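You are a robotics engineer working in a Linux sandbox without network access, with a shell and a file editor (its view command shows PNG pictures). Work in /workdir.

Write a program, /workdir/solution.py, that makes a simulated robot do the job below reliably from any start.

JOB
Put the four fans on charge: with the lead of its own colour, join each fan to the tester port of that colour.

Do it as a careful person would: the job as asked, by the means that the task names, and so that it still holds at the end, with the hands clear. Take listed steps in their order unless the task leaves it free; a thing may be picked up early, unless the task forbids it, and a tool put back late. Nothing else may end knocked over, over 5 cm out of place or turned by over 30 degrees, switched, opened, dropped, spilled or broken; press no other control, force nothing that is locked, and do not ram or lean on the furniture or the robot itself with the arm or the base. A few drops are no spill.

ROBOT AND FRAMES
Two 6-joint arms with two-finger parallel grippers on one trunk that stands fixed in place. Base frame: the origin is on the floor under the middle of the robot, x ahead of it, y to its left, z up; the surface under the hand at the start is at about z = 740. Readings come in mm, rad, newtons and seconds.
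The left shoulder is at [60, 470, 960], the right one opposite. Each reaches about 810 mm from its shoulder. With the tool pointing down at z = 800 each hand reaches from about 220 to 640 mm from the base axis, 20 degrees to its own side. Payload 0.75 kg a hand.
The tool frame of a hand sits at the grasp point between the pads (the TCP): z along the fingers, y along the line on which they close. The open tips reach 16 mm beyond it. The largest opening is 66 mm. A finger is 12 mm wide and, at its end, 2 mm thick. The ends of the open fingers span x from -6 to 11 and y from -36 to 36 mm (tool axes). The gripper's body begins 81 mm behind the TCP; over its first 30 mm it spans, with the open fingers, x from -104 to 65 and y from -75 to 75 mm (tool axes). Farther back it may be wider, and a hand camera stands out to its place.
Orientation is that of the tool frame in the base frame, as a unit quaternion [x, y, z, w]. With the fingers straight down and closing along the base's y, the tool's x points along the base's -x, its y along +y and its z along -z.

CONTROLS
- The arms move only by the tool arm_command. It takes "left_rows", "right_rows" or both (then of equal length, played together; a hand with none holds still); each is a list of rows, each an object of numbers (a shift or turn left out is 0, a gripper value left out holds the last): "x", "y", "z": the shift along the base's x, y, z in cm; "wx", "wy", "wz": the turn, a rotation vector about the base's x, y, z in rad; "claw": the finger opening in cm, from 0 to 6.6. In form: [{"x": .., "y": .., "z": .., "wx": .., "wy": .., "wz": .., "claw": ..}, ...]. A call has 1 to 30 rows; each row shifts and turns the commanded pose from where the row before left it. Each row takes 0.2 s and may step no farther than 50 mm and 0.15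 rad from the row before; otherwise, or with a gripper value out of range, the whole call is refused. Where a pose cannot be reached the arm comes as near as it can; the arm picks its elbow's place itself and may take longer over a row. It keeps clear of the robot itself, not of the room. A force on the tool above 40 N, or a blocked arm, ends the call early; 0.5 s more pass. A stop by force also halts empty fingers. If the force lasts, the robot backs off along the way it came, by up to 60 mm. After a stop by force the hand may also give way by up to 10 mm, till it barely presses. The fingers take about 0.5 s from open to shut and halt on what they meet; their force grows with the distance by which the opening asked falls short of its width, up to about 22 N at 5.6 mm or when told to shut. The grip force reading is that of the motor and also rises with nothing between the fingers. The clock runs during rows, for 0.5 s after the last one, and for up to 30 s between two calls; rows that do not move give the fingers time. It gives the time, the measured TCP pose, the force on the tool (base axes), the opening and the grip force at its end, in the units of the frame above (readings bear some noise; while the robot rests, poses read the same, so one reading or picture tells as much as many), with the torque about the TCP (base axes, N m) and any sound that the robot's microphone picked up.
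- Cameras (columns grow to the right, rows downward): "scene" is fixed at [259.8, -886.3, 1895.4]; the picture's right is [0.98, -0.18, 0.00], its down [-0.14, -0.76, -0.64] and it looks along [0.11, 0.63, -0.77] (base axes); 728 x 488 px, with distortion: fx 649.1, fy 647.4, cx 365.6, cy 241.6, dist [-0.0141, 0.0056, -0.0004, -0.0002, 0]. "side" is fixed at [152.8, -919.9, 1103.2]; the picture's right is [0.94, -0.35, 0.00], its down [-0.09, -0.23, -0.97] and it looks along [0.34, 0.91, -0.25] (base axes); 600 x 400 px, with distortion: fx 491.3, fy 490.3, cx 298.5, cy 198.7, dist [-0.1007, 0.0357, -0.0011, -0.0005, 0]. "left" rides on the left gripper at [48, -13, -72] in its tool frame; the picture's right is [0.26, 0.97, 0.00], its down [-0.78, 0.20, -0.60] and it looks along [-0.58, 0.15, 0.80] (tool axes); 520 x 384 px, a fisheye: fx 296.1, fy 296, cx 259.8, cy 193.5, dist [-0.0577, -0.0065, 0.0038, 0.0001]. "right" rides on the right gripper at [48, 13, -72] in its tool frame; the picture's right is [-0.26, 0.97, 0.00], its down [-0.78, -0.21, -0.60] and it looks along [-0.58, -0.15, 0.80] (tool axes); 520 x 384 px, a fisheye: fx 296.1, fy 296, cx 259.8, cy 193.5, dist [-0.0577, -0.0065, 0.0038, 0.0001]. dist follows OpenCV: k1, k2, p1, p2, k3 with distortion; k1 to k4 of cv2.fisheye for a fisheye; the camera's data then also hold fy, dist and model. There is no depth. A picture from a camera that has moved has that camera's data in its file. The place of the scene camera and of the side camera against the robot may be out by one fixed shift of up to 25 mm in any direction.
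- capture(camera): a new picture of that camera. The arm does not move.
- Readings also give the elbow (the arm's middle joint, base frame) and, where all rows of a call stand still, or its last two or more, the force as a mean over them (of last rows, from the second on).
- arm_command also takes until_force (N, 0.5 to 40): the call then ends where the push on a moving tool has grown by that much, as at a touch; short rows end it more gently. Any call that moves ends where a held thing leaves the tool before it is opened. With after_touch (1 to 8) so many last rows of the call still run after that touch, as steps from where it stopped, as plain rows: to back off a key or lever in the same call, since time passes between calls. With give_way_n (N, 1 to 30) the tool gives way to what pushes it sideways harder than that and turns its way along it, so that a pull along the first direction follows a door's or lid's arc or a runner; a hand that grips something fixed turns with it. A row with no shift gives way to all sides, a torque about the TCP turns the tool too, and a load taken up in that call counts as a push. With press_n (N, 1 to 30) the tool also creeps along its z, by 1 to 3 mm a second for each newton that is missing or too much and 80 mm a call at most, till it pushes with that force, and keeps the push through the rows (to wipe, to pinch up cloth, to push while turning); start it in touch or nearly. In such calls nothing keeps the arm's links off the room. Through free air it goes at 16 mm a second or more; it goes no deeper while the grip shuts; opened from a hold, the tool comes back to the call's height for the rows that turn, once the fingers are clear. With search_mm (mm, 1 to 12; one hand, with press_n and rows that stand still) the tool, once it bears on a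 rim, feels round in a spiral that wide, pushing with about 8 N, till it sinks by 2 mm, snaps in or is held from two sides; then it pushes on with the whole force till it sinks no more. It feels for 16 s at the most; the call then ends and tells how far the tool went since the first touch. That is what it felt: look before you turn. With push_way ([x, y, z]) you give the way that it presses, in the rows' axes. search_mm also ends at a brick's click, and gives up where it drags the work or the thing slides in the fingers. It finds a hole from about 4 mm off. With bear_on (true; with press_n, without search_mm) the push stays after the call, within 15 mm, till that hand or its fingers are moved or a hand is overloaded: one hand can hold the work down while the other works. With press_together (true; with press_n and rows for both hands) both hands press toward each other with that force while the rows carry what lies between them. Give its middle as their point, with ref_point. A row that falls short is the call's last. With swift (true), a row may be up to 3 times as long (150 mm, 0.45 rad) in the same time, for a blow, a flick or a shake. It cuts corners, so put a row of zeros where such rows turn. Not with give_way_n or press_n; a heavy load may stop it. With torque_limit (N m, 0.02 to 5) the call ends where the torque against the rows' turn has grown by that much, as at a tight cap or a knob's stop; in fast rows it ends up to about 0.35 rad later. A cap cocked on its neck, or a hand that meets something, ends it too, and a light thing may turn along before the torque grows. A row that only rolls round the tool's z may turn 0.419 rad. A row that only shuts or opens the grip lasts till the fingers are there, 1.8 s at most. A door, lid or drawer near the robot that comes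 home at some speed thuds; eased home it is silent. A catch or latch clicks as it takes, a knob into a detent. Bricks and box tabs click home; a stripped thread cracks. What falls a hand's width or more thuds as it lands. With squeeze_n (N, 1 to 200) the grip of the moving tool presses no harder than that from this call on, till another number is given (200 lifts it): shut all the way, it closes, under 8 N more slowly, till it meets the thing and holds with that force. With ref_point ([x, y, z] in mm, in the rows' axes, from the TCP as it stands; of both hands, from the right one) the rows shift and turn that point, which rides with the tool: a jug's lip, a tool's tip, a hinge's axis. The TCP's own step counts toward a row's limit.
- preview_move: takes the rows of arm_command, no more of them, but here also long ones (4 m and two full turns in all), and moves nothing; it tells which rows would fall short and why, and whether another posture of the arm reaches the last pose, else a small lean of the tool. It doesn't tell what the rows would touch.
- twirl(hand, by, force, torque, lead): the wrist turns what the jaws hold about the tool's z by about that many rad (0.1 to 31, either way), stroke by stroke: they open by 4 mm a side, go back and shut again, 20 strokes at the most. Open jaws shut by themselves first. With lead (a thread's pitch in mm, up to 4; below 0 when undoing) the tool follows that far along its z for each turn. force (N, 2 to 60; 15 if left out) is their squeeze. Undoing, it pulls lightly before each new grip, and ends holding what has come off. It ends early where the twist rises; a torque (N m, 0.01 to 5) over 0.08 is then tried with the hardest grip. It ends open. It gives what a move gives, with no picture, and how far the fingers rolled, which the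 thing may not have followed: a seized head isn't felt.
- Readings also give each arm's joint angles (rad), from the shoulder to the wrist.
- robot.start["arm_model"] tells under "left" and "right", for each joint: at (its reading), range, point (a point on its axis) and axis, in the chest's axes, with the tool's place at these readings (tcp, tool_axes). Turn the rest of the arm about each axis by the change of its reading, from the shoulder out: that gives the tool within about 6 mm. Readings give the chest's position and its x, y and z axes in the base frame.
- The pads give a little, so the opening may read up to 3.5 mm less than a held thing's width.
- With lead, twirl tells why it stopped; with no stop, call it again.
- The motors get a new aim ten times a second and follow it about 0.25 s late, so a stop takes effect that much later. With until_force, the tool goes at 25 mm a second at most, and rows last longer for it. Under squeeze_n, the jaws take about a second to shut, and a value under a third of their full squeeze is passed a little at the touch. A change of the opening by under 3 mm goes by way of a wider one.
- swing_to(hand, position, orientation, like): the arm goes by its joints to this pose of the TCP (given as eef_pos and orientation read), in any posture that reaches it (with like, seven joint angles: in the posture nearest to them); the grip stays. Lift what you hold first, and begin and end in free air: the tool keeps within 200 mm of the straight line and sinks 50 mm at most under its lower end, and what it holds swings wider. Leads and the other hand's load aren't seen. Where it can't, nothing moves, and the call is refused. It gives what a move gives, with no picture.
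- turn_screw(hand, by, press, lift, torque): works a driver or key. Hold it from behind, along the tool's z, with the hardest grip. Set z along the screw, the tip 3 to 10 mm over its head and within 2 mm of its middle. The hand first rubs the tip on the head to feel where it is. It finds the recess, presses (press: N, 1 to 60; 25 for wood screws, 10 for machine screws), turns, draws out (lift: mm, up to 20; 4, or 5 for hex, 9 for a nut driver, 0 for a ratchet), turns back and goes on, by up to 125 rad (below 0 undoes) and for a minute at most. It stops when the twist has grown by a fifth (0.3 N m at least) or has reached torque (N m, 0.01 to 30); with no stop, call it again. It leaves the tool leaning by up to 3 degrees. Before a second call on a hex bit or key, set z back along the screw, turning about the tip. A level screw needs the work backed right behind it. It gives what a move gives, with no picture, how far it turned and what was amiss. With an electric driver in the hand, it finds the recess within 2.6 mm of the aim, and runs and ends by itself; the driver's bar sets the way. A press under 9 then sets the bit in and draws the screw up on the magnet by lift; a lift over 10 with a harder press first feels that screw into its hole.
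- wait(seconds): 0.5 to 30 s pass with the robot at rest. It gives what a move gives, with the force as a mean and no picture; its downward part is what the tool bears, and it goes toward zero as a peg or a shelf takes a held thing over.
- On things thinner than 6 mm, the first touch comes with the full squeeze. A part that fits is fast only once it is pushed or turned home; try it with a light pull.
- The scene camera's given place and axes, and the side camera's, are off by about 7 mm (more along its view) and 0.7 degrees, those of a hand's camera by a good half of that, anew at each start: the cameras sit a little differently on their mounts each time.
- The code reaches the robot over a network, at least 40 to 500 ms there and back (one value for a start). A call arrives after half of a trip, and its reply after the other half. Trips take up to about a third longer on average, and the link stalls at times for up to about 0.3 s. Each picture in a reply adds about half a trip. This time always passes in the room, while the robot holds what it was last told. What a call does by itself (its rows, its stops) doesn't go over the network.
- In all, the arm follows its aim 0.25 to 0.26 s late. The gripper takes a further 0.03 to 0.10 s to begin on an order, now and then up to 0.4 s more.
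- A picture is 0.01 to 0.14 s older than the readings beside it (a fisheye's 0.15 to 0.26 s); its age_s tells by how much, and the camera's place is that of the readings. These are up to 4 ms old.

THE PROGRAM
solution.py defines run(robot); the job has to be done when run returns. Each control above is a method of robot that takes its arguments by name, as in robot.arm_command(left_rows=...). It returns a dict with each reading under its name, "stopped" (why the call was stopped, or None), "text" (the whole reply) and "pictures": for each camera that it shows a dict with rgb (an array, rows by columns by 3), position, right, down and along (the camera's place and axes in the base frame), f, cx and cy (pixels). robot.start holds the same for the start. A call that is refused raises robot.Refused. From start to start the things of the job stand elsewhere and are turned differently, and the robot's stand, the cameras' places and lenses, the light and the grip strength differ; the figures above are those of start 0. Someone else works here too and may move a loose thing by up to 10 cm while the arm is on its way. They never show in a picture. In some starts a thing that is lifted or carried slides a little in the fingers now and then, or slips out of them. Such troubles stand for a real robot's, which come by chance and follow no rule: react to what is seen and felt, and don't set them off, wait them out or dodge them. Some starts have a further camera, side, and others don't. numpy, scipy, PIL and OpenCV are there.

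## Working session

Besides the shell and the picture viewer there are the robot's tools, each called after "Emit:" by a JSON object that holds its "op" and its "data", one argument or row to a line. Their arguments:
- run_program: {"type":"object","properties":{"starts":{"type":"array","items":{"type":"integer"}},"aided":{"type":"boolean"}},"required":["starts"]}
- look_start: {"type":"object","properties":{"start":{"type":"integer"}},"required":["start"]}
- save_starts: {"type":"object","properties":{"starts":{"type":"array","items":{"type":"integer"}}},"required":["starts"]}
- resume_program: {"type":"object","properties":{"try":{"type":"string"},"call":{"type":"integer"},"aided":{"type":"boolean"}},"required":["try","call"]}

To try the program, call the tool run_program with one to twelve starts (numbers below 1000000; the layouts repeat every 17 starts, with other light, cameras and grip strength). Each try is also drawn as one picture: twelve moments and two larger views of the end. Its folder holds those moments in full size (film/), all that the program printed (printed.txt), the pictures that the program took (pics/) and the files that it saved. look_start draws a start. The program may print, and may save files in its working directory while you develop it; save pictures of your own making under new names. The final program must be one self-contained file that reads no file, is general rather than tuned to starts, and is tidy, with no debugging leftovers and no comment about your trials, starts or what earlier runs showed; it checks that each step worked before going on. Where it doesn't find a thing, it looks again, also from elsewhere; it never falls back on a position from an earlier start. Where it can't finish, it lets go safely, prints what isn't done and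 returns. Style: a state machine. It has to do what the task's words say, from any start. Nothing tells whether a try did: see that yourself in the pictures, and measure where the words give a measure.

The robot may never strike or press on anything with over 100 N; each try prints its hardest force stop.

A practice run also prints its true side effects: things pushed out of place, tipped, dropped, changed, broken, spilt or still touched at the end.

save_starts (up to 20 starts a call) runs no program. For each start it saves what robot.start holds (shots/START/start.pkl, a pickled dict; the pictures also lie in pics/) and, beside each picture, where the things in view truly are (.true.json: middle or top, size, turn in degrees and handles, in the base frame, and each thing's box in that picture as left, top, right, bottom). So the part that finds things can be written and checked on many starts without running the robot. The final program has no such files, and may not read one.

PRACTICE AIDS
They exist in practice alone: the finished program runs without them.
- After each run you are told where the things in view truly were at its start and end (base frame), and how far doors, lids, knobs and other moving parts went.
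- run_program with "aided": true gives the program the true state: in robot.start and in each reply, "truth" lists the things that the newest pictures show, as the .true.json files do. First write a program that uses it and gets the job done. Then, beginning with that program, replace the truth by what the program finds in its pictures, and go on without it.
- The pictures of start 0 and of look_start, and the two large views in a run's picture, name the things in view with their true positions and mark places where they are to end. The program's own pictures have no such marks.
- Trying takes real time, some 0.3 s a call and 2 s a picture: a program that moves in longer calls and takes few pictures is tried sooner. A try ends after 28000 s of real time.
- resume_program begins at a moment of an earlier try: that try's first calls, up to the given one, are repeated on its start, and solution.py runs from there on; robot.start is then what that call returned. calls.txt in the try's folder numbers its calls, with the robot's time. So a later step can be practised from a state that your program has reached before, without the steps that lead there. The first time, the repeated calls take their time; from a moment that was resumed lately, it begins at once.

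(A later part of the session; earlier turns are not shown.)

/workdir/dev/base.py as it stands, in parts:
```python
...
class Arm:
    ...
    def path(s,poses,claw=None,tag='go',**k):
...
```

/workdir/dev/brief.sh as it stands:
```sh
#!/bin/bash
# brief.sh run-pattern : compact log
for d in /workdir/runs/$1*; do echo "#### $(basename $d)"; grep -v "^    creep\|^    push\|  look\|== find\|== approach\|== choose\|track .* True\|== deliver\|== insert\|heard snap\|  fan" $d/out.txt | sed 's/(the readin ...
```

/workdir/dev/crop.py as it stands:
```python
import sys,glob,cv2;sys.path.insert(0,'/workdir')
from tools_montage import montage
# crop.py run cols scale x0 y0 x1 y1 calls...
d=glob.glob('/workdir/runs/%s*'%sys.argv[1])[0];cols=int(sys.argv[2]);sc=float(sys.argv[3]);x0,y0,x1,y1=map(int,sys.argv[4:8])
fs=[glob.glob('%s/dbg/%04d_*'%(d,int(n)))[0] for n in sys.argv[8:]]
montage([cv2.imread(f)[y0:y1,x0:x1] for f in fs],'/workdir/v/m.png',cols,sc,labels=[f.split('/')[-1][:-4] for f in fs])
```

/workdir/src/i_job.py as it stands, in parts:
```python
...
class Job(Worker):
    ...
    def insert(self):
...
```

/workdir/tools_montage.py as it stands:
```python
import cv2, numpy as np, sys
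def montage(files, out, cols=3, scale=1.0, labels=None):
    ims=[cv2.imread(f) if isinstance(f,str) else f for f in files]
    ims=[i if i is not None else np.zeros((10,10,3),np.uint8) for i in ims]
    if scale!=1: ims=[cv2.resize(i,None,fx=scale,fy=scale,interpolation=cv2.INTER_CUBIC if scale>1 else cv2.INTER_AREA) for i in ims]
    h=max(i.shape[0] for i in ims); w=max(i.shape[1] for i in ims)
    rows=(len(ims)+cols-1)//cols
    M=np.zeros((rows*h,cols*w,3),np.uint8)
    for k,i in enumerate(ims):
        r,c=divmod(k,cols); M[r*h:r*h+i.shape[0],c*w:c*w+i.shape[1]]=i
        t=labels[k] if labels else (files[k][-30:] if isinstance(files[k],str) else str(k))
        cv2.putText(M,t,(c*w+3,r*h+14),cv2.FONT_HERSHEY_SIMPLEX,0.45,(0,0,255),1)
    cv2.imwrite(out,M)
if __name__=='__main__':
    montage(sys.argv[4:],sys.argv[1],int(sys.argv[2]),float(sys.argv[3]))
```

```bash
cd /workdir && dev/brief.sh 027_start34 170; ls runs/027_start34 runs/027_start34/film; cat dev/lib.py
```

```text
#### 027_start34
== prepare call 0 t=0 None sb 0.0 
 go right True goal [-178. -406. 290.] miss [-2. -2. -12.] q [0.24 -0.38 1.96 0.04 1.57 0.22]
== survey call 30 t=48 None sb 0.0 
== pick call 44 t=78 ('green', 'wide') sb 0.0 gw [54.7 326.2 4.5] ypr[33.8 0.6 0.1] s1.00 d125 deliver left c0.5
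 straddle gw [54.9 326.5 4.7] ypr[33.5 0.4 0.3] s0.95 d101 tip [54.34 323.98 1.6 ] rel [-1.86 -1.76 1.6 ] F [1.3 -1.9 3.1]
 grasp True w 15.1 [2.2 -0. 4.7] ypr[-0. 0.6 0.1]
 held 52 True [1.2 -0. 4.4] ypr[-0.1 0.8 0. ] s0.79 rise -0.8 w 15.1
 held 55 True [1.4 0. 4.1] ypr[0.1 -0.6 -0.3] s0.93 rise -0.7 w 15.1
 push_home True held ('green', 'wide')
== pick call 68 t=118 ('purple', 'wide') sb 0.0 pw [-24.3 418.9 4.1] ypr[3.7 0.1 -0.1] s1.00 d128 deliver left c0.4
 straddle pw [-23.9 419.2 5.2] ypr[3.8 0.1 0. ] s0.97 d99 tip [-23.76 418. 2.3 ] rel [0.07 -1.26 2.3 ] F [0.7 -0.2 -2.3]
 grasp True w 15.0 [-0.5 -0. 4.5] ypr[-0. 1.5 1.1]
 held 86 True [-1.5 0.1 4.3] ypr[-0. 1. 0.8] s1.00 rise -0.7 w 15.0
 held 89 True [-1. 0.1 3.9] ypr[-0. 0.7 0.5] s1.00 rise -0.8 w 15.0
 push_home True held ('purple', 'wide')
 go left True goal [-178. 434. 290.] miss [-0. 5. -16.] q [0.17 -0.44 1.99 -0. 1.55 0.19]
== pick call 103 t=176 ('yellow', 'wide') sb 0.0 yw [-89.9 -149.7 2.4] ypr[38. -0.4 1.2] s0.92 d131 deliver right c0.8
 straddle yw [-90.4 -150.2 3. ] ypr[38.1 -0.3 0.9] s1.00 d102 tip [-95.25 -148.89 -0.03] rel [-3.07 4.01 -0.03] F [7. 1.2 2.4]
 grasp True w 14.7 [4.7 0. 4.7] ypr[-0. -1.3 -0.8]
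 held 111 True [3.1 0.1 4.3] ypr[-0.3 0.3 -0.2] s0.86 rise -0.8 w 14.7
 held 114 True [3.4 -0. 4.1] ypr[-0.3 0.1 0.1] s0.93 rise -0.6 w 14.7
 push_home True held ('yellow', 'wide')
== pick call 127 t=215 ('blue', 'wide') sb 0.0 bw [168.3 -393.2 4.3] ypr[-27.9 1.5 -0.5] s0.94 d127 deliver right c0.6
 straddle bw [169. -393.9 3.6] ypr[-27.3 0.6 0.4] s1.00 d100 tip [167.96 -392.08 0.5 ] rel [-1.78 1.16 0.5 ] F [-0.2 -0.4 1.2]
 grasp True w 14.8 [0.9 0. 4.6] ypr[-0. 0.3 -0.4]
 held 135 True [-1. -0. 4.3] ypr[0.2 0.2 -0.5] s1.00 rise -0.7 w 14.8
 held 138 True [-0.6 -0.1 4.1] ypr[0.4 -0.4 -0.4] s0.93 rise -0.6 w 14.8
 push_home True held ('blue', 'wide')
== pick call 153 t=266 ('blue', 'narrow') sb 0.0 bn [16.6 -326.4 3.6] ypr[-47. 0.8 -0.5] s0.97 d130 deliver right c0.5
 straddle bn [17.7 -327.7 3.4] ypr[-47. -0.2 0.3] s1.00 d102 tip [14.87 -324.37 0.49] rel [-4.35 0.16 0.49] F [-0.7 0.9 1.8]
 grasp True w 12.1 [4.4 0. 4.2] ypr[0. 0.7 -0. ]
 held 161 True [7.2 -0.4 1. ] ypr[0.2 -2.3 -0.1] s0.90 rise -3.2 w 12.1
 held 164 True [7.3 -0.7 1.1] ypr[-0.1 -1.9 -0. ] s0.90 rise 0.2 w 12.1
 push_home True held ('blue', 'narrow')
== pick call 180 t=313 ('yellow', 'narrow') sb 0.0 yn [-53.2 -186.8 -0.2] ypr[15.1 -0.2 0.6] s1.00 d135 deliver right c0.5
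 straddle yn [-50.5 -187.9 -0.4] ypr[11.8 -3.6 1.8] s0.68 d103 tip [-53.18 -188.41 0.71] rel [-2.73 0.04 0.71] F [0.7 0.5 0. ]
 grasp True w 12.1 [1.6 0. 4.3] ypr[0. 0.7 -0.2]
 !call 187 stopped None heard pop 
 held 188 True [-5.3 0.1 4. ] ypr[0.2 0.7 -0.2] s0.32 rise -0.8 w 12.0
 held 191 False [-5.1 -0.2 1.1] ypr[-0.5 15.8 -0.1] s0.48 rise -3.2 w 12.0
 held 195 False [-5.8 -0.2 1.1] ypr[-0.9 17.2 -0.2] s0.45 rise -0.4 w 12.0
== relocate call 195 t=337 ('yellow', 'narrow') sb 1.0 
 handy (array([-57., -276., 0.]), np.float64(15.0))
== pick call 205 t=362 ('yellow', 'narrow') sb 1.5 yn [-45.3 -270.8 3.4] ypr[-13.6 0.6 -0.2] s1.00 d128 deliver right c0.5
 straddle yn [-45.6 -270.7 4. ] ypr[-14.2 1.2 -0.3] s0.91 d100 tip [-47.1 -270.1 1. ] rel [-1.57 0.24 1. ] F [0.2 0.2 -0.1]
 grasp True w 11.8 [1.8 0. 4.3] ypr[-0. -0.1 -0.2]
 held 213 True [0.5 -0.1 3.8] ypr[0.3 0.9 -0.1] s0.75 rise -1.1 w 11.8
 held 216 True [1. 0.1 3.2] ypr[0.6 -2.1 0.2] s0.83 rise -1.7 w 11.8
 push_home True held ('yellow', 'narrow')
 go right True goal [-178. -406. 290.] miss [0. -1. -16.] q [0.23 -0.39 1.95 0.04 1.59 0.21]
== pick call 232 t=412 ('purple', 'narrow') sb 0.0 pn [-79.2 248.9 4.3] ypr[66.2 -0.5 0.2] s0.91 d126 deliver left c0.5
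 straddle pn [-79.8 248.7 4.3] ypr[66.4 0.2 0.4] s0.88 d99 tip [-79.73 249.3 1.21] rel [0.62 0.16 1.21] F [1.5 -1.7 -1.5]
 grasp True w 11.7 [-0.5 -0. 4.3] ypr[-0. 1.1 0.2]
 held 240 True [0.4 -0.1 3.9] ypr[0. 0.3 0. ] s0.90 rise -0.9 w 11.7
 held 243 True [1. -0.1 3.6] ypr[-0. 0.4 -0.1] s0.90 rise -0.7 w 11.7
 push_home True held ('purple', 'narrow')
== pick call 256 t=452 ('green', 'narrow') sb 0.0 gn [5.3 247.2 5.3] ypr[76.1 0. 0.1] s1.00 d137 relocate left c0.9
 straddle gn [5.2 247.1 5. ] ypr[76. 0. -0.2] s1.00 d100 tip [1.55 244.33 4.87] rel [-3.59 2.82 4.87] F [3. -0.2 -0.7]
 grasp True w 11.9 [2. -0. 3.5] ypr[-0. -60. -0.5]
== relocate call 262 t=460 ('green', 'narrow') sb 0.0 
 handy (array([-56., 296., 5.]), np.float64(76.0))
== pick call 272 t=483 ('green', 'narrow') sb 0.5 gn [-56.7 295. 3.9] ypr[89.4 0.4 -0.1] s1.00 d121 deliver left c0.5
 straddle gn [-56.2 295.7 4.4] ypr[89.3 0. 0.4] s1.00 d102 tip [-60.3 293.47 1.51] rel [-2.28 4.08 1.51] F [-1.4 0.4 0.3]
 grasp True w 11.8 [2.5 0. 4.2] ypr[-0. 1.1 -0.6]
 held 280 True [2.7 -0.2 3.6] ypr[0. 1.4 -0.7] s0.75 rise -1.4 w 11.8
 held 283 True [3.4 -0.1 3.3] ypr[-0.2 0.6 -0.7] s0.75 rise -0.6 w 11.8
 push_home True held ('green', 'narrow')
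== inspect call 295 t=523 ('green', 'narrow') sb 0.5 
 go left True goal [-178. 434. 290.] miss [-1. 1. -12.] q [0.16 -0.43 2. -0.02 1.54 0.2 ]
== finish call 304 t=538 ('green', 'narrow') sb 0.5 
END seated 8 calls 305 t 540.9 {('yellow', 'narrow'): 1.5, ('green', 'narrow'): 0.5}
runs/027_start34:
calls.txt
ck
dbg
film
film.png
follow.txt
out.txt
pics
printed.txt
solution.py
views

runs/027_start34/film:
00_0s.png
01_28s.png
02_54s.png
03_86s.png
04_107s.png
05_139s.png
06_176s.png
07_220s.png
08_275s.png
09_364s.png
10_452s.png
11_541s.png
import glob,sys
sys.path.insert(0,'/workdir')
for _f in sorted(glob.glob('/workdir/src/*.py')):
    exec(compile(open(_f).read(),_f,'exec'))
np.set_printoptions(precision=2,suppress=True,linewidth=200)
import pickle
from tools_montage import montage
def bgr(view,sc=1): return cv2.resize(np.clip(view.image[...,::-1]*190,0,255).astype(np.uint8),None,fx=sc,fy=sc,interpolation=cv2.INTER_CUBIC)
def dots(im,px,sc,col,r=1):
    for u in px: cv2.circle(im,tuple(np.round((u+.5)*sc-.5).astype(int).tolist()),r,col,-1)
def overlay(view,edges,cam,fit,sc=2,im=None):
    im=bgr(view,sc) if im is None else im;px=edges.outline(view,cam)[0]
    dots(im,px[fit.matched],sc,(0,255,0));dots(im,px[fit.seen&~fit.matched],sc,(0,0,255));return im
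class Rec:
    def __init__(s,robot): s.r=robot;s.start=robot.start;s.Refused=robot.Refused;s.log=[('start',{},robot.start)]
    def __getattr__(s,n):
        def f(**k):
            r=getattr(s.r,n)(**k);s.log.append((n,k,r));return r
        return f
    def dump(s): pickle.dump(s.log,open('log.pkl','wb'))
def draw_plug(im,view,p,sc,cam=None):
    cam=view.pose if cam is None else cam
    loc=inverse(p.pose)@cam;sh=PLUGS[p.kind]
    dots(im,plug_edges(sh,p.colour,loc[:3,3]).outline(view,loc)[0],sc,(0,0,255))
    u=(view.project([[20,0,0],[40,0,0]],loc)*sc).astype(int);cv2.line(im,tuple(u[0].tolist()),tuple(u[1].tolist()),(0,255,255),1)
    cv2.putText(im,'%s%.2f'%(p.kind[0],p.score),tuple(u[1].tolist()),0,.45,(255,255,255))
```

```bash
cd /workdir && python dev/crop.py 027_start34 3 0.5 0 0 1040 768 176 179 183 188 191 195 && sed -n 183,189p runs/027_start34/calls.txt | cut -c1-250; python -c "
import cv2
a=[cv2.imread('runs/027_start34/film/%s.png'%n) for n in ('08_275s','09_364s','10_452s','11_541s')]
print(a[0].shape)
import sys;sys.path.insert(0,'.')
from tools_montage import montage
montage(a,'v/n.png',2,1.0)
"
```

```text
(400, 640, 3)Traceback (most recent call last):
  File "/workdir/dev/crop.py", line 5, in <module>
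    fs=[glob.glob('%s/dbg/%04d_*'%(d,int(n)))[0] for n in sys.argv[8:]]
        ~~~~~~~~~~~~~~~~~~~~~~~~~~~~~~~~~~~~~^^^
IndexError: list index out of range
```

```bash
cd /workdir && ls runs/027_start34/dbg | tr '\n' ' '; sed -n 183,189p runs/027_start34/calls.txt | cut -c1-250; grep -n -A8 "== deliver call 18" runs/027_start34/out.txt
```

```text
0004_prepare.jpg 0006_prepare.jpg 0008_prepare.jpg 0010_prepare.jpg 0012_prepare.jpg 0014_prepare.jpg 0016_prepare.jpg 0019_prepare.jpg 0021_prepare.jpg 0023_prepare.jpg 0025_prepare.jpg 0027_prepare.jpg 0029_prepare.jpg 0032_survey.jpg 0034_survey.jpg 0037_survey.jpg 0039_survey.jpg 0041_survey.jpg 0044_approach.jpg 0048_pick.jpg 0052_insert.jpg 0055_insert.jpg 0068_approach.jpg 0072_pick.jpg 0077_pick.jpg 0082_pick.jpg 0086_insert.jpg 0089_insert.jpg 0103_approach.jpg 0107_pick.jpg 0111_insert.jpg 0114_insert.jpg 0127_approach.jpg 0131_pick.jpg 0135_insert.jpg 0138_insert.jpg 0151_find.jpg 0153_approach.jpg 0157_pick.jpg 0161_insert.jpg 0164_insert.jpg 0178_find.jpg 0180_approach.jpg 0184_pick.jpg 0188_insert.jpg 0191_insert.jpg 0195_insert.jpg 0203_find.jpg 0205_approach.jpg 0209_pick.jpg 0213_insert.jpg 0216_insert.jpg 0230_find.jpg 0232_approach.jpg 0236_pick.jpg 0240_insert.jpg 0243_insert.jpg 0256_approach.jpg 0260_pick.jpg 0270_find.jpg 0272_approach.jpg 0276_pick.jpg 0280_insert.jpg 0283_insert.jpg 0297_inspect.jpg 0299_inspect.jpg 0302_inspect.jpg 0304_inspect.jpg 183 318.1 s arm_command
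184 318.3 s capture
185 319.9 s arm_command
186 321.5 s arm_command
187 326.3 s arm_command
188 326.5 s capture
189 329.9 s arm_command
138:== deliver call 186 t=322 ('yellow', 'narrow') sb 0.0 
139-   !call 187 stopped None heard pop 
140-== insert call 187 t=326 ('yellow', 'narrow') sb 0.0 
141-  track 188 True 144 155 [-0.24  0.09  0.05]
142-  held 188 True [-5.3  0.1  4. ] ypr[ 0.2  0.7 -0.2] s0.32 rise -0.8 w 12.0
143-  track 191 True 94 107 [-0.1   0.08  0.07]
144-  held 191 False [-5.1 -0.2  1.1] ypr[-0.5 15.8 -0.1] s0.48 rise -3.2 w 12.0
145-  track 195 True 107 116 [-0.17  0.13 -0.14]
146-  held 195 False [-5.8 -0.2  1.1] ypr[-0.9 17.2 -0.2] s0.45 rise -0.4 w 12.0
```

View /workdir/v/n.png

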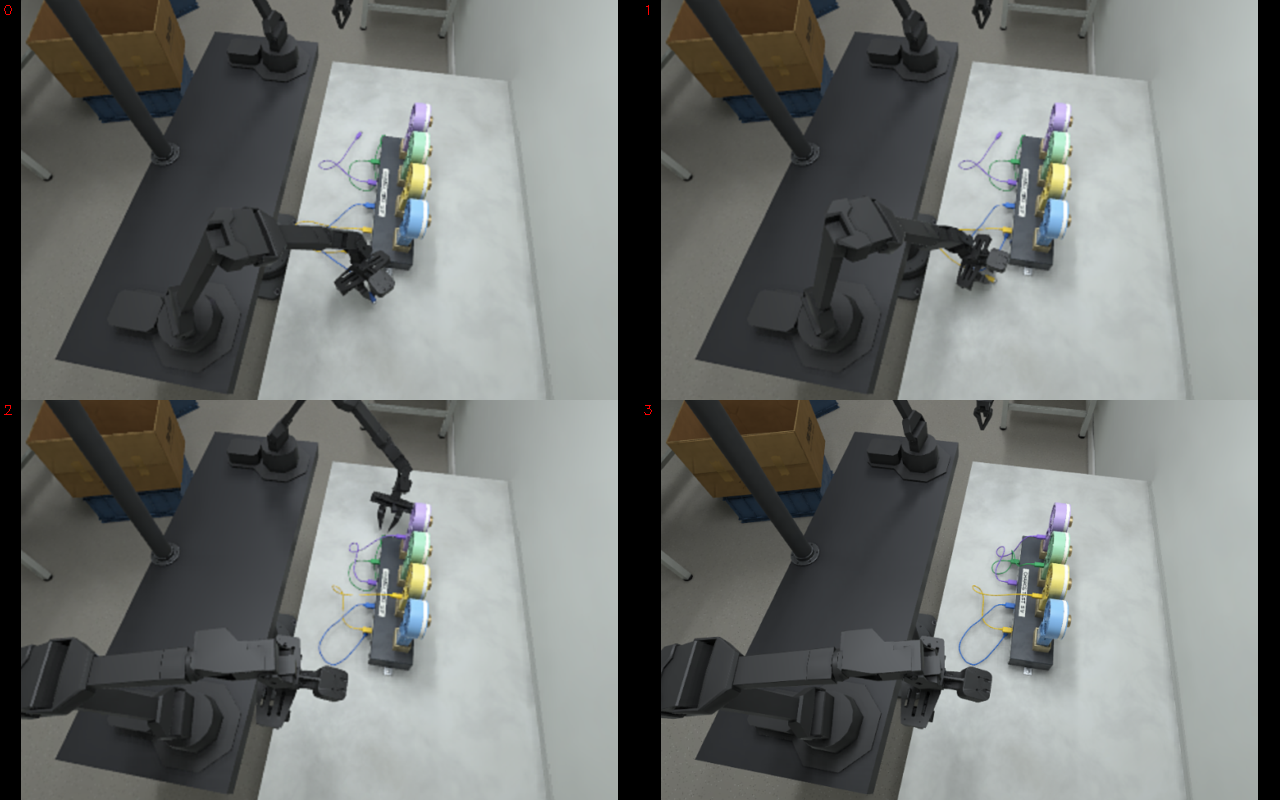

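```bash
cd /workdir && python dev/crop.py 027_start34 3 0.5 0 0 1040 768 178 180 184 188 203 205
```

```text
(no output)
```

View /workdir/v/m.png

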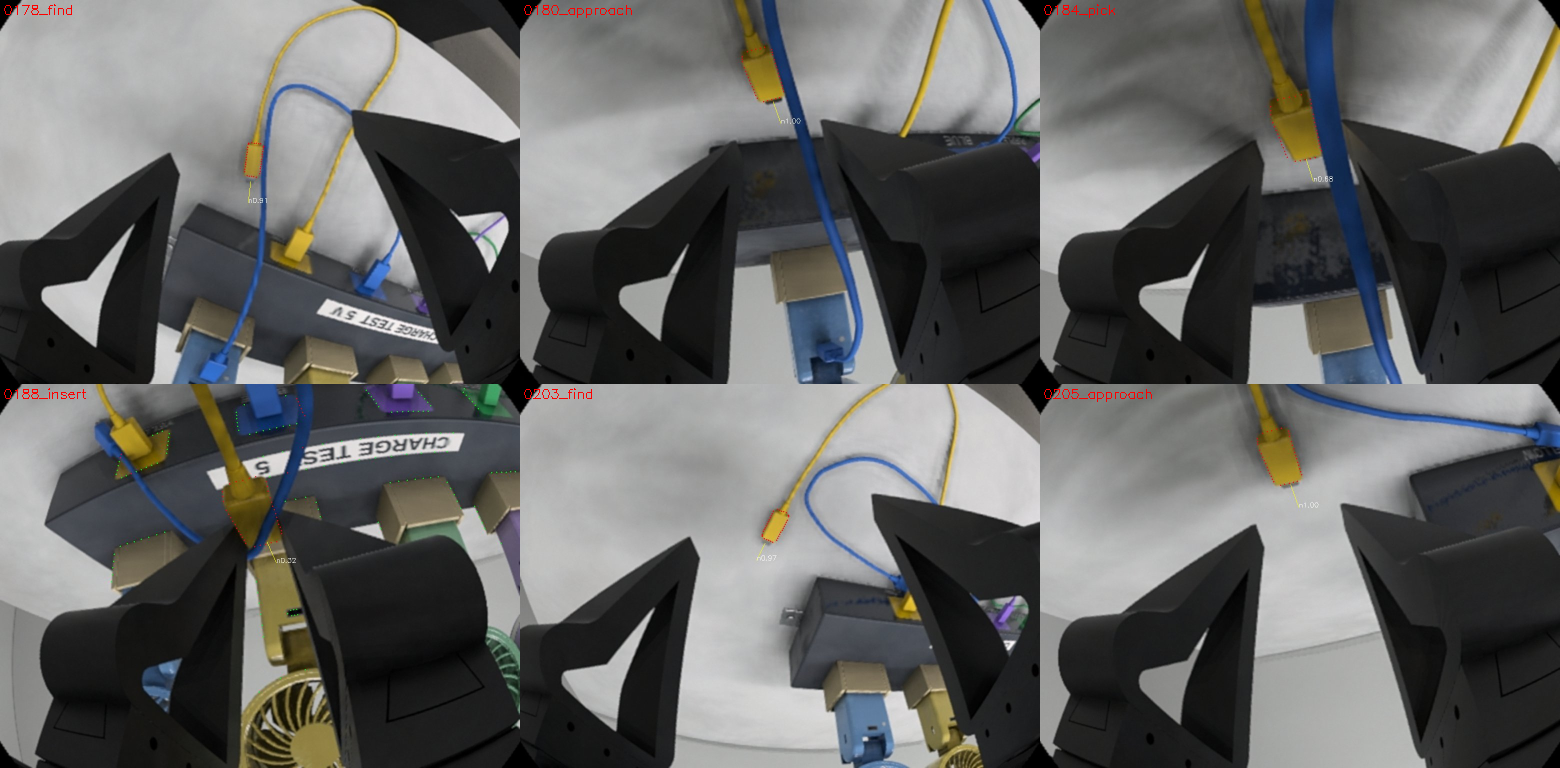

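```bash
cd /workdir && dev/brief.sh 027_start41 170 | head -120
```

```text
#### 027_start41
== prepare call 0 t=0 None sb 0.0 
 go right True goal [-110. -90. 110.] miss [14. 1. 14.] q [1.32 0.8 1.12 -0.54 1.16 1.59]
 go right False goal [-100. -60. 150.] miss [-10. 136. 29.] q [1.02 0.49 1.5 -0.04 1.03 0.69]
 go right True goal [-120. -575. 290.] miss [-4. -1. -15.] q [0.14 -0.37 1.94 0.06 1.57 0.23]
== survey call 26 t=42 None sb 0.0 
 go right True goal [150. -302. 116.] miss [8. 2. 12.] q [0.54 0.75 1.1 0.05 1.03 0.07]
 go right True goal [-120. -575. 290.] miss [-4. 3. -13.] q [0.14 -0.37 1.95 0.05 1.56 0.21]
== pick call 40 t=74 ('green', 'wide') sb 0.0 gw [128.3 352.6 2.6] ypr[-4.3 1.2 0.5] s0.97 d129 deliver left c0.5
 straddle gw [129.1 352.5 2.3] ypr[-4.5 0.9 0.4] s0.94 d104 tip [128.5 348.83 -0.37] rel [-0.32 -3.66 -0.37] F [2.4 0.9 2.1]
 grasp True w 14.9 [-0. -0. 4.7] ypr[0. -0.8 0.3]
 held 49 True [-0.7 0.2 4.5] ypr[-0.1 -1.1 -0.3] s0.87 rise -0.4 w 14.9
 held 52 True [-0.4 0.2 4.3] ypr[-0.1 -1.3 -0.7] s0.93 rise -0.5 w 14.9
 push_home True held ('green', 'wide')
== pick call 67 t=120 ('purple', 'wide') sb 0.0 pw [37.4 409.4 5.3] ypr[-33.9 1.4 0.7] s0.94 d125 deliver left c0.5
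 straddle pw [36.2 410.2 5.9] ypr[-32.9 2.8 0.4] s0.89 d102 tip [34.47 408.94 0.97] rel [-0.75 -2.03 0.97] F [0.4 -0.8 0.4]
 grasp True w 15.1 [1. 0. 4.5] ypr[0. -0.3 1.2]
 held 76 True [4.2 -0. 4. ] ypr[-1. 0.4 0.3] s0.93 rise -1.2 w 15.1
 held 79 True [4.4 0. 4. ] ypr[-0.7 1.2 -0.5] s0.86 rise -0.2 w 15.1
 push_home True held ('purple', 'wide')
 go right True goal [-48. -251. 37.] miss [13. 0. 7.] q [0.96 0.47 2.02 -0.9 0.26 1.36]
== pick call 93 t=167 ('yellow', 'wide') sb 0.0 yw [-37.8 -243.2 3.8] ypr[29.7 -0.2 -0.2] s0.97 d123 deliver right c0.5
 straddle yw [-39.5 -243.7 5. ] ypr[29.2 0.5 -1.1] s0.81 d87 tip [-41.64 -244.7 0.88] rel [-2.4 0.19 0.88] F [3.2 2.5 1.2]
 grasp True w 14.9 [2.8 -0. 4.7] ypr[0. -0.2 0.1]
 held 101 True [2.5 0.1 4.6] ypr[-0.5 0.4 0.2] s1.00 rise -0.3 w 14.8
 held 104 True [2.7 0.1 4.4] ypr[-0.3 0.2 -0. ] s0.93 rise -0.4 w 14.8
 push_home True held ('yellow', 'wide')
== pick call 117 t=205 ('blue', 'wide') sb 0.0 bw [127. -286.7 2.6] ypr[-5.1 0.7 -0.3] s0.97 d123 relocate right c1.2
 straddle bw [126.4 -285.5 3.9] ypr[-5.1 3.2 -1.6] s0.83 d87 tip [121.7 -285.74 0.08] rel [-4.62 -0.62 0.08] F [2.4 2.4 -0.6]
 grasp True w 15.0 [2.6 0. 5.9] ypr[-0. -20.9 -0.6]
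== relocate call 123 t=213 ('blue', 'wide') sb 0.0 
 handy (array([-85., -200., 0.]), np.float64(355.0))
 go right True goal [-120. -575. 290.] miss [-5. -1. -17.] q [0.15 -0.36 1.94 0.06 1.57 0.22]
 go left True goal [-73. -195. 37.] miss [8. -1. 11.] q [1.21 0.8 1.36 -0.63 0.7 1.24]
 go right True goal [-120. -575. 290.] miss [-1. 2. -12.] q [0.15 -0.38 1.97 0.05 1.55 0.22]
 go left True goal [-76. -201. 37.] miss [9. -5. 10.] q [1.26 0.91 1.13 -0.62 1.01 1.52]
 go left True goal [-120. 265. 290.] miss [1. 4. -12.] q [0.21 -0.37 1.95 0.03 1.56 0.17]
 go right True goal [-113. -212. 161.] miss [6. 3. 13.] q [1.02 0.74 1.01 0.06 1.74 0.09]
 go right True goal [-120. -575. 290.] miss [-3. 1. -13.] q [0.15 -0.37 1.95 0.05 1.56 0.22]
 go right True goal [-103. -212. 161.] miss [8. 2. 13.] q [1. 0.76 0.96 0.06 1.76 0.09]
 go right True goal [-120. -575. 290.] miss [-6. 2. -15.] q [0.15 -0.36 1.94 0.05 1.57 0.22]
 go left True goal [-74. -195. 37.] miss [6. -3. 11.] q [1.21 0.79 1.37 -0.63 0.69 1.22]
 go left True goal [-120. 265. 290.] miss [-1. 3. -12.] q [0.21 -0.37 1.94 0.03 1.56 0.17]
 go right True goal [-108. -217. 161.] miss [8. 1. 12.] q [1.01 0.73 1.01 0.06 1.73 0.09]
 go right True goal [-120. -575. 290.] miss [-2. 2. -15.] q [0.15 -0.37 1.95 0.05 1.57 0.22]
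 go right True goal [-103. -207. 161.] miss [0. 5. 14.] q [0.99 0.79 0.91 0.05 1.78 0.08]
 go left True goal [-127. -125. 144.] miss [4. -3. 13.] q [1.09 0.9 0.74 0.04 1.83 0. ]
 go left True goal [-120. 265. 290.] miss [-4. 4. -11.] q [0.21 -0.35 1.93 0.03 1.57 0.17]
 go right True goal [-103. -222. 161.] miss [5. 2. 14.] q [0.99 0.73 1.02 0.06 1.74 0.09]
 go right True goal [-120. -575. 290.] miss [-6. -1. -12.] q [0.16 -0.36 1.95 0.05 1.55 0.23]
 go right True goal [-103. -207. 161.] miss [8. 1. 11.] q [1.01 0.79 0.91 0.06 1.79 0.1 ]
 go left True goal [-98. -122. 144.] miss [-1. -5. 11.] q [1.02 0.98 0.58 0.03 1.91 0. ]
 go left True goal [-120. 265. 290.] miss [-2. 1. -14.] q [0.2 -0.36 1.93 0.03 1.57 0.16]
 go right True goal [-120. -575. 290.] miss [-3. 2. -12.] q [0.15 -0.37 1.96 0.05 1.56 0.22]
 go right True goal [-103. -212. 161.] miss [4. -0. 13.] q [1. 0.78 0.93 0.05 1.77 0.09]
 go right True goal [-103. -212. 161.] miss [9. 1. 11.] q [1.01 0.76 0.96 0.06 1.76 0.1 ]
 go right True goal [-120. -575. 290.] miss [-5. 4. -12.] q [0.14 -0.37 1.95 0.05 1.55 0.21]
 go right True goal [-103. -207. 161.] miss [4. 3. 13.] q [1. 0.79 0.91 0.05 1.78 0.09]
 go left True goal [-76. -201. 37.] miss [4. -3. 14.] q [1.26 0.94 1.1 -0.63 1.03 1.51]
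 go right True goal [-108. -217. 161.] miss [1. 3. 12.] q [0.99 0.74 1. 0.06 1.74 0.08]
 go right True goal [-120. -575. 290.] miss [-3. 3. -12.] q [0.14 -0.37 1.95 0.05 1.56 0.21]
 go right True goal [-103. -212. 161.] miss [7. 1. 12.] q [1. 0.76 0.96 0.06 1.76 0.09]
 go right True goal [-120. -575. 290.] miss [-3. 4. -12.] q [0.14 -0.37 1.96 0.04 1.56 0.22]
 go left True goal [-98. -122. 144.] miss [4. -4. 11.] q [1.03 0.97 0.6 0.04 1.9 0.01]
 go left True goal [-76. -202. 37.] miss [5. -5. 15.] q [1.26 0.93 1.1 -0.62 1.03 1.51]
 go left True goal [-120. 265. 290.] miss [0. 2. -12.] q [0.21 -0.37 1.94 0.02 1.57 0.18]
 go right True goal [-108. -212. 161.] miss [10. 1. 10.] q [1.02 0.75 0.98 0.06 1.76 0.1 ]
 go right True goal [-120. -575. 290.] miss [-7. 5. -20.] q [0.13 -0.36 1.92 0.05 1.58 0.21]
 go left True goal [-50. -190. 37.] miss [5. -7. 10.] q [1.05 0.74 1.48 -0.12 0.4 0.18]
 go right True goal [-120. -575. 290.] miss [-5. 1. -19.] q [0.15 -0.36 1.93 0.05 1.58 0.22]
 go left True goal [-50. -190. 37.] miss [2. -6. 11.] q [1.05 0.74 1.47 -0.11 0.41 0.18]
== pick call 255 t=587 ('blue', 'narrow') sb 0.0 bn [121.3 -326.4 2.3] ypr[-22.7 0.2 -0.2] s0.94 d110 deliver right c0.6
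 straddle bn [122.2 -327. 2.8] ypr[-22.7 -0.2 0.1] s0.85 d89 tip [121.69 -323.44 1.95] rel [-1.88 3.06 1.95] F [2.1 1.4 -0.5]
 grasp True w 11.9 [1.7 -0. 4.2] ypr[-0. 1.1 0.3]
 go right True goal [-30. -540. 430.] miss [0. -2. -14.] q [0.48 -0.3 1.53 -0.38 1.53 0.86]
 draw_out True [-30.07 -538.26 443.54]
 go right True goal [-17. -159. 126.] miss [5. 6. 11.] q [1.1 0.66 1.32 -0.57 1.02 1.46]
 held 265 True [0.8 -0.4 1.4] ypr[0.1 -0.4 0.2] s0.94 rise -2.8 w 11.9
 held 268 True [0.5 -0.5 1.5] ypr[-0. -0.1 -0. ] s0.88 rise 0.3 w 11.9
 push_home False held ('blue', 'narrow')
 held 283 True [0.9 -0.4 1.5] ypr[-0.1 0.8 -0.2] s0.94 rise -0.1 w 11.9
 held 286 True [0.5 -0.5 1.6] ypr[-0.3 -0. -0.5] s0.94 rise 0.2 w 11.9
 push_home True held ('blue', 'narrow')
 go right True goal [-120. -575. 290.] miss [-4. -0. -20.] q [0.14 -0.36 1.92 0.08 1.58 0.21]
 go left True goal [-26. -280. 37.] miss [3. -6. 20.] q [1.14 1.12 0.74 -0.3 0.82 0.57]
== pick call 313 t=695 ('yellow', 'narrow') sb 2.5 yn [-56.4 -459.5 2.3] ypr[-78.7 -0.3 0.6] s1.00 d118 relocate right c0.4
 straddle None tip [-51.02 -457.43 -0.01] rel None F [0. 0.3 -1.3]
== pick call 323 t=714 ('yellow', 'narrow') sb 3.5 yn [-50.5 -446.8 1.8] ypr[-75.7 -0. 0.7] s1.00 d123 relocate right c0.5
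 straddle yn [-50.4 -446. 3.6] ypr[-75.8 2.2 -3.3] s0.91 d88 tip [-53.16 -440.89 -0.08] rel [-5.65 -1.38 -0.08] F [0.4 0.7 1.9]
 grasp True w 11.7 [3.7 0. 5.9] ypr[-0. -20. -0.1]
== relocate call 329 t=721 ('yellow', 'narrow') sb 3.5 
 handy (array([-81., -270., 0.]), np.float64(284.0))
 go left True goal [-79. -275. 37.] miss [-0. -9. 17.] q [1.14 0.95 1.08 -0.06 0.6 0.1 ]
== pick call 340 t=747 ('yellow', 'narrow') sb 4.0 yn [-75.3 -280.1 1.8] ypr[-62.2 -1.6 0.1] s0.97 d125 deliver left c0.7
 straddle yn [-75. -279.8 0.7] ypr[-61.5 -0.1 -2.6] s0.97 d104 tip [-76.1 -279.3 0.76] rel [-0.94 -0.75 0.76] F [1.8 -4.1 -0.1]
 grasp True w 11.8 [1.9 -0. 4.3] ypr[-0. -0.7 0.3]
 go left True goal [-17. -53. 126.] miss [-3. 5. -11.] q [1.02 0.42 1.64 -0.63 0.86 1.38]
 held 348 True [2.3 0.1 1.6] ypr[-0.5 -0.3 0.3] s0.83 rise -2.7 w 11.8
 held 351 True [2.5 0.2 1.5] ypr[-0.5 -0.3 -0. ] s0.98 rise -0.2 w 11.8
 push_home True held ('yellow', 'narrow')
== pick call 365 t=790 ('purple', 'narrow') sb 0.0 pn [-74.1 244.1 4.3] ypr[64.9 0.5 0.3] s0.74 d135 deliver left c0.4
 straddle pn [-73.7 244.5 4.3] ypr[65. 0.6 0.8] s0.74 d105 tip [-74.57 243.3 0.88] rel [-1.48 0.23 0.88] F [-3.1 -2.5 7.1]
 grasp True w 11.8 [1.4 -0. 4.3] ypr[0. 0.4 0.2]
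 held 373 True [2.5 -0. 4.5] ypr[0.1 0.7 0.4] s0.75 rise 0.7 w 11.8
 held 376 True [2.8 -0.1 4.5] ypr[0.2 -0.5 0.3] s0.60 rise -0.2 w 11.8
 push_home True held ('purple', 'narrow')
== pick call 388 t=824 ('green', 'narrow') sb 0.0 gn [11.4 240.9 5.9] ypr[60. 0.2 0.3] s0.97 d136 relocate left c1.6
 straddle gn [11.3 240.8 6.1] ypr[60.7 2. 2.4] s0.96 d104 tip [9.12 234.6 6.11] rel [-6.46 -1.07 6.11] F [0.8 1.1 -1.5]
 grasp True w 11.8 [3.4 -0. 5.9] ypr[0. -60.7 -0.3]
== relocate call 394 t=831 ('green', 'narrow') sb 0.0 
 handy (array([-56., 296., 5.]), np.float64(74.0))
== pick call 404 t=851 ('green', 'narrow') sb 0.5 gn [-55.6 292.6 4.6] ypr[87.9 1. 0.5] s0.94 d130 deliver left c0.4
 straddle gn [-55. 292.4 4.7] ypr[88.3 0.7 1.1] s0.97 d104 tip [-57.9 291.9 1.23] rel [-0.63 2.92 1.23] F [-4.6 0.6 4.9]
 grasp True w 11.7 [1. 0. 4.2] ypr[0. 1.2 -0.4]
 held 412 True [3.2 -0. 3.6] ypr[-0.1 0. -0.6] s0.83 rise -1.4 w 11.7
 held 415 True [3.2 0.1 3.7] ypr[-0.2 1.3 -0.4] s0.75 rise 0.3 w 11.7
 push_home True held ('green', 'narrow')
== inspect call 426 t=883 ('green', 'narrow') sb 0.5 
 go right False goal [-70. -110. 200.] miss [13. 1. 58.] q [1.22 0.73 1.1 -0.53 1.2 1.46]
== finish call 433 t=895 ('green', 'narrow') sb 0.5 
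```

```bash
cd /workdir && sed -n '/== relocate call 123/,/== pick call 255/p' runs/027_start41/out.txt | grep -v "  go \|look_at" | cut -c1-140 | head -40; ls runs/027_start41/dbg | sed -n 26,45p | tr '\n' ' '
```

```text
== relocate call 123 t=213 ('blue', 'wide') sb 0.0 
  handy (array([ -85., -200.,    0.]), np.float64(355.0))
== find call 129 t=224 ('blue', 'wide') sb 0.5 
  look 131 eye [-127. -219.  250.] bn 120,-328,-21 s0.94 | bw -67,-197,-22 s0.58 | yn -20,-283,-22 s1.00
== approach call 131 t=228 ('blue', 'wide') sb 0.5 bw [ -67.2 -197.4    5. ] ypr[-22.1   0.2  -0.9] s0.58 d253
  look 134 eye [-168. -173.   80.] 
== find call 134 t=238 ('blue', 'wide') sb 1.0 
  look 137 eye [-127. -215.  239.] bn 119,-329,-21 s0.87 | yn -20,-283,-22 s1.00
  look 140 eye [-117. -119.  236.] bn 114,-325,-22 s0.85 | bw -70,-201,0 s0.57 | yn -22,-281,-21 s1.00
== approach call 140 t=254 ('blue', 'wide') sb 1.0 bw [ -70.  -201.5    3.4] ypr[-0.9  0.  -0.4] s0.57 d251
  look 142 eye [-174. -208.   80.] yn -21,-282,-22 s1.00
== find call 142 t=259 ('blue', 'wide') sb 1.5 
  look 145 eye [-136. -217.  234.] bn 119,-329,-21 s0.97 | bw -66,-197,-25 s0.53 | yn -20,-283,-22 s1.00
== approach call 145 t=268 ('blue', 'wide') sb 1.5 bw [ -66.7 -197.6    5.3] ypr[-25.5   0.1  -0.8] s0.53 d240
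  look 148 eye [-159. -170.   82.] 
== find call 148 t=277 ('blue', 'wide') sb 2.0 
  look 151 eye [-128. -215.  235.] bn 119,-328,-21 s0.93 | bw -68,-197,-23 s0.50 | yn -20,-283,-22 s1.00
== approach call 151 t=286 ('blue', 'wide') sb 2.0 bw [ -68.4 -197.1    5.6] ypr[-23.5   0.1  -1.1] s0.50 d237
  look 154 eye [-167. -170.   81.] 
== find call 154 t=296 ('blue', 'wide') sb 2.5 
  look 157 eye [-130. -209.  239.] bn 119,-329,-21 s0.93 | yn -20,-283,-21 s1.00
  look 160 eye [-118. -114.  238.] bn 113,-325,-22 s0.77 | bw -69,-201,0 s0.51 | yn -23,-281,-21 s0.97
== approach call 160 t=312 ('blue', 'wide') sb 2.5 bw [ -70.  -201.5    3.6] ypr[-0.9  0.1 -0.3] s0.51 d254
  look 162 eye [-167. -213.   81.] yn -20,-282,-22 s1.00
== find call 162 t=317 ('blue', 'wide') sb 3.0 
  look 165 eye [-133. -219.  235.] bn 119,-329,-21 s0.91 | bw -67,-197,-24 s0.54 | yn -20,-283,-22 s1.00
== approach call 165 t=326 ('blue', 'wide') sb 3.0 bw [ -67.  -197.2    5.3] ypr[-24.9   0.1  -0.9] s0.54 d240
  look 168 eye [-161. -164.   86.] 
== find call 168 t=336 ('blue', 'wide') sb 3.5 
  look 171 eye [-121. -213.  234.] bn 119,-329,-21 s0.95 | yn -20,-283,-22 s0.97
  look 174 eye [-148. -117.  234.] bn 113,-325,-23 s0.83 | bw -67,-201,-4 s0.47 | yn -23,-281,-22 s0.97
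== approach call 174 t=352 ('blue', 'wide') sb 3.5 bw [ -67.6 -201.5    3.6] ypr[-4.9  0.1 -0.3] s0.47 d258
  look 176 eye [-163. -209.   91.] yn -21,-282,-21 s1.00
== find call 176 t=357 ('blue', 'wide') sb 4.0 
  look 179 eye [-125. -224.  233.] bn 119,-328,-21 s0.79 | bw -67,-196,-26 s0.59 | yn -20,-283,-22 s1.00
== approach call 179 t=366 ('blue', 'wide') sb 4.0 bw [ -67.7 -196.7    5.3] ypr[-26.2   0.2  -0.8] s0.59 d236
  look 182 eye [-160. -165.   82.] 
== find call 182 t=375 ('blue', 'wide') sb 4.5 
  look 185 eye [-128. -209.  237.] bn 118,-327,-21 s0.95 | yn -21,-282,-21 s1.00
  look 188 eye [-115. -113.  236.] bn 114,-325,-22 s0.77 | bw -69,-201,-1 s0.59 | yn -23,-281,-22 s0.97
0097_pick.jpg 0101_insert.jpg 0104_insert.jpg 0117_approach.jpg 0121_pick.jpg 0131_find.jpg 0134_approach.jpg 0137_find.jpg 0140_find.jpg 0142_approach.jpg 0145_find.jpg 0148_approach.jpg 0151_find.jpg 0154_approach.jpg 0157_find.jpg 0160_find.jpg 0162_approach.jpg 0165_find.jpg 0168_approach.jpg 0171_find.jpg 
```

```bash
cd /workdir && python dev/crop.py 027_start41 3 0.5 0 0 1040 768 131 134 142; mv v/m.png v/a.png; for s in 38 43 39; do echo $s; grep "== approach\|== pick\|straddle" runs/027_start$s/out.txt | cut -c1-120 | tail -32 | head -14; done
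```

```text
38
== approach call 39 t=59 ('green', 'wide') sb 0.0 gw [145.5 320.9   4.7] ypr[ 8.3 -0.4 -0. ] s0.74 d409
== pick call 42 t=66 ('green', 'wide') sb 0.0 gw [151.2 318.8   3.6] ypr[ 8.   0.6 -0.1] s1.00 d125 deliver left c0.6
  straddle gw [149.9 319.1   3.2] ypr[7.8 1.2 0.3] s1.00 d95 tip [150.01 319.27   1.25] rel [0.1  0.16 1.25] F [ 1.6 -0.
== approach call 64 t=97 ('purple', 'wide') sb 0.0 pw [145.2 422.8   3.3] ypr[ 3.2  0.1 -1.2] s0.97 d175
== pick call 66 t=103 ('purple', 'wide') sb 0.0 pw [144.8 422.3   2.8] ypr[ 3.3  0.4 -0.2] s1.00 d120 deliver left c0.6
  straddle pw [143.5 422.2   3.6] ypr[4.3 1.8 0.1] s0.89 d93 tip [144.36 421.2    0.57] rel [ 0.78 -1.08  0.57] F [4.4 0
== approach call 89 t=139 ('yellow', 'wide') sb 0.0 yw [ -22.8 -266.4    3.8] ypr[-29.5   0.1  -1. ] s0.90 d395
== pick call 92 t=147 ('yellow', 'wide') sb 0.0 yw [ -21.1 -266.2    2.8] ypr[-30.2  -0.3  -0. ] s0.83 d121 deliver righ
  straddle yw [ -22.1 -266.3    3.6] ypr[-30.5  -0.7   0.6] s0.97 d95 tip [ -22.75 -261.34    0.78] rel [-3.09  3.91  0.
== approach call 115 t=179 ('blue', 'wide') sb 0.0 bw [   9.7 -372.2    4.1] ypr[24.8 -0.2  0.9] s0.58 d194
== pick call 117 t=187 ('blue', 'wide') sb 0.0 bw [   9.5 -370.6    2.9] ypr[25.4  0.6 -0.3] s1.00 d123 deliver right c0
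  straddle bw [   9.5 -370.     3.6] ypr[25.3  0.6 -0.4] s0.97 d93 tip [   8.42 -366.33    2.65] rel [0.56 3.82 2.65] F 
== approach call 143 t=235 ('blue', 'narrow') sb 0.0 bn [ -30.1 -341.2    5.3] ypr[-45.1   0.    0.5] s1.00 d253
== pick call 145 t=241 ('blue', 'narrow') sb 0.0 bn [ -30.7 -340.6    2.9] ypr[-45.1   0.3  -0.2] s0.88 d123 deliver rig
43
== pick call 239 t=442 ('purple', 'narrow') sb 0.0 pn [-28.5 301.9   3.5] ypr[50.   0.3  0.1] s0.71 d124 deliver left c0
  straddle pn [-28.3 302.3   3.8] ypr[49.9 -0.4 -0.2] s0.71 d92 tip [-27.44 302.02   1.86] rel [ 0.28 -0.84  1.86] F [-0
== approach call 260 t=478 ('green', 'narrow') sb 0.0 gn [-56.2 121.1   3.9] ypr[13.1 -0.1 -0.3] s0.47 d421
== pick call 262 t=482 ('green', 'narrow') sb 0.0 gn [-56.7 122.2   4.5] ypr[12.9  0.7  0.4] s0.91 d119 deliver left c1.
  straddle None tip [-57.21 121.98   0.84] rel None F [ 0.   0.7 -1.6]
== approach call 274 t=502 ('green', 'narrow') sb 1.0 gn [-57.  123.4   3.8] ypr[11.7 -0.   0. ] s0.80 d332
== pick call 276 t=508 ('green', 'narrow') sb 1.0 gn [-53.9 122.6   3.7] ypr[12.7 -0.6  0.2] s0.94 d121 deliver left c1.
  straddle None tip [-53.36 120.31   1.3 ] rel None F [ 0.7 -0.4 -1. ]
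== approach call 288 t=528 ('green', 'narrow') sb 2.0 gn [-57.5 123.    3.9] ypr[12.2  0.1 -0.1] s0.77 d330
== pick call 290 t=534 ('green', 'narrow') sb 2.0 gn [-54.2 122.6   4.1] ypr[12.7 -0.7  0.7] s0.94 d121 deliver left c1.
  straddle None tip [-53.89 121.5    1.09] rel None F [-0.3 -1.2 -0.8]
== approach call 298 t=547 ('green', 'narrow') sb 3.0 gn [-56.8 122.5   3.9] ypr[12.6  0.3  0.2] s0.49 d251
== pick call 300 t=553 ('green', 'narrow') sb 3.0 gn [-56.  122.3   4.1] ypr[12.9  0.2  0.6] s1.00 d118 deliver left c1.
  straddle None tip [-55.67 120.63   1.14] rel None F [ 1.  -0.5 -0.6]
39
== approach call 143 t=236 ('yellow', 'wide') sb 3.5 yw [ 160.2 -225.4    3.2] ypr[-25.2   0.4  -0.6] s0.56 d335
== approach call 147 t=245 ('yellow', 'wide') sb 4.0 yw [ 160.2 -225.5    3.2] ypr[-25.5   0.5  -0.5] s0.54 d333
== approach call 151 t=255 ('yellow', 'wide') sb 4.5 yw [ 160.2 -225.4    3.2] ypr[-25.3   0.5  -0.7] s0.58 d334
== approach call 155 t=265 ('yellow', 'wide') sb 5.0 yw [ 160.1 -225.6    3.2] ypr[-25.6   0.4  -0.7] s0.64 d333
== approach call 159 t=275 ('yellow', 'wide') sb 5.5 yw [ 159.9 -224.9    3.4] ypr[-25.2   0.3  -0.7] s0.47 d334
== approach call 163 t=284 ('yellow', 'wide') sb 6.0 yw [ 160.2 -225.7    3.2] ypr[-25.2   0.4  -0.5] s0.60 d335
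== approach call 167 t=294 ('yellow', 'wide') sb 6.5 yw [ 160.7 -225.4    3.1] ypr[-25.4   0.4  -0.6] s0.57 d336
== approach call 171 t=303 ('yellow', 'wide') sb 7.0 yw [ 160.3 -225.3    3.1] ypr[-25.6   0.5  -0.5] s0.55 d332
== approach call 175 t=313 ('yellow', 'wide') sb 7.5 yw [ 160.3 -225.6    3.2] ypr[-25.7   0.4  -0.7] s0.59 d334
== approach call 179 t=322 ('yellow', 'wide') sb 8.0 yw [ 160.2 -225.7    3.2] ypr[-25.8   0.4  -0.7] s0.59 d334
== approach call 183 t=332 ('yellow', 'wide') sb 8.5 yw [ 159.9 -225.8    3.1] ypr[-25.3   0.3  -0.4] s0.53 d334
== approach call 187 t=341 ('yellow', 'wide') sb 9.0 yw [ 159.9 -225.4    3.1] ypr[-25.5   0.6  -0.6] s0.54 d335
== approach call 191 t=351 ('yellow', 'wide') sb 9.5 yw [ 160.4 -225.4    3.2] ypr[-25.5   0.4  -0.7] s0.59 d334
== approach call 193 t=356 ('blue', 'wide') sb 0.0 bw [  76.2 -353.6    3.3] ypr[22.5  0.3  0. ] s1.00 d285
```

View /workdir/v/a.png

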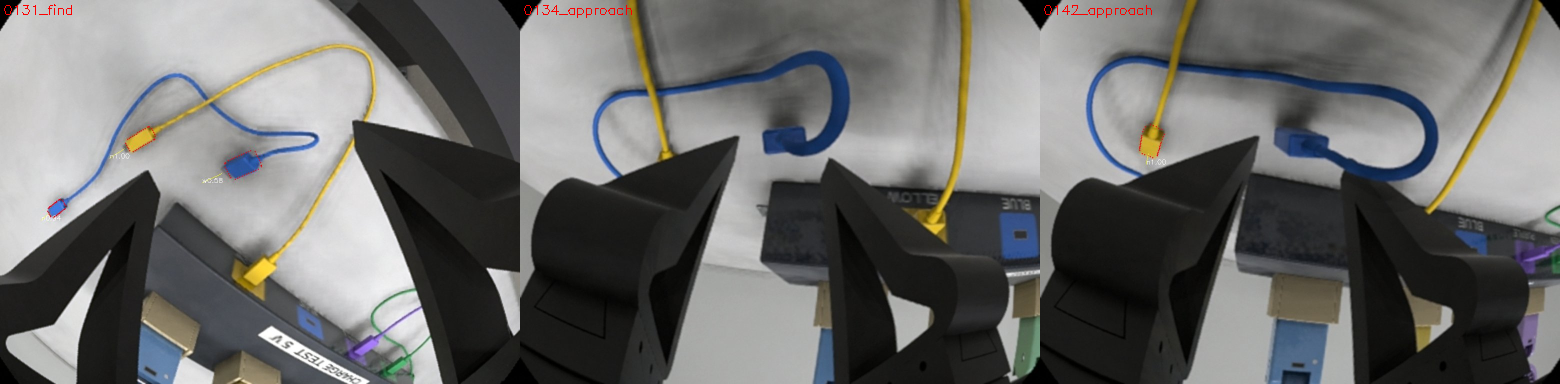

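```bash
cd /workdir && grep "== approach" runs/027_start38/out.txt | grep purple | cut -c1-120 | sed -n 2,5p; ls runs/027_start38/dbg | sed -n 48,56p | tr '\n' ' '; python dev/crop.py 027_start43 3 0.5 0 0 1040 768 262 266 274; mv v/m.png v/a.png;  python dev/crop.py 027_start39 3 0.5 0 0 1040 768 143 145 147; mv v/m.png v/b.png
```

```text
== approach call 200 t=329 ('purple', 'narrow') sb 0.0 pn [  3.1 297.1   3.5] ypr[46.6  0.1  0. ] s0.49 d284
== approach call 204 t=342 ('purple', 'narrow') sb 0.5 pn [  1.6 296.5   3.4] ypr[45.7 -0.1 -0.4] s0.47 d256
== approach call 208 t=352 ('purple', 'narrow') sb 1.0 pn [  1.7 295.8   3. ] ypr[49.9  0.2 -0.2] s0.49 d256
== approach call 212 t=363 ('purple', 'narrow') sb 1.5 pn [  1.7 296.3   3.4] ypr[45.1  0.  -0.2] s0.42 d254
0204_find.jpg 0206_approach.jpg 0208_find.jpg 0210_approach.jpg 0212_find.jpg 0214_approach.jpg 0216_find.jpg 0218_approach.jpg 0220_find.jpg 
```

```bash
cd /workdir && python dev/crop.py 027_start38 3 0.5 0 0 1040 768 204 206 210; python -c "
import cv2,numpy as np
cv2.imwrite('v/m.png',np.vstack([cv2.imread('v/%s.png'%n) for n in 'abm']))"
```

```text
(no output)
```

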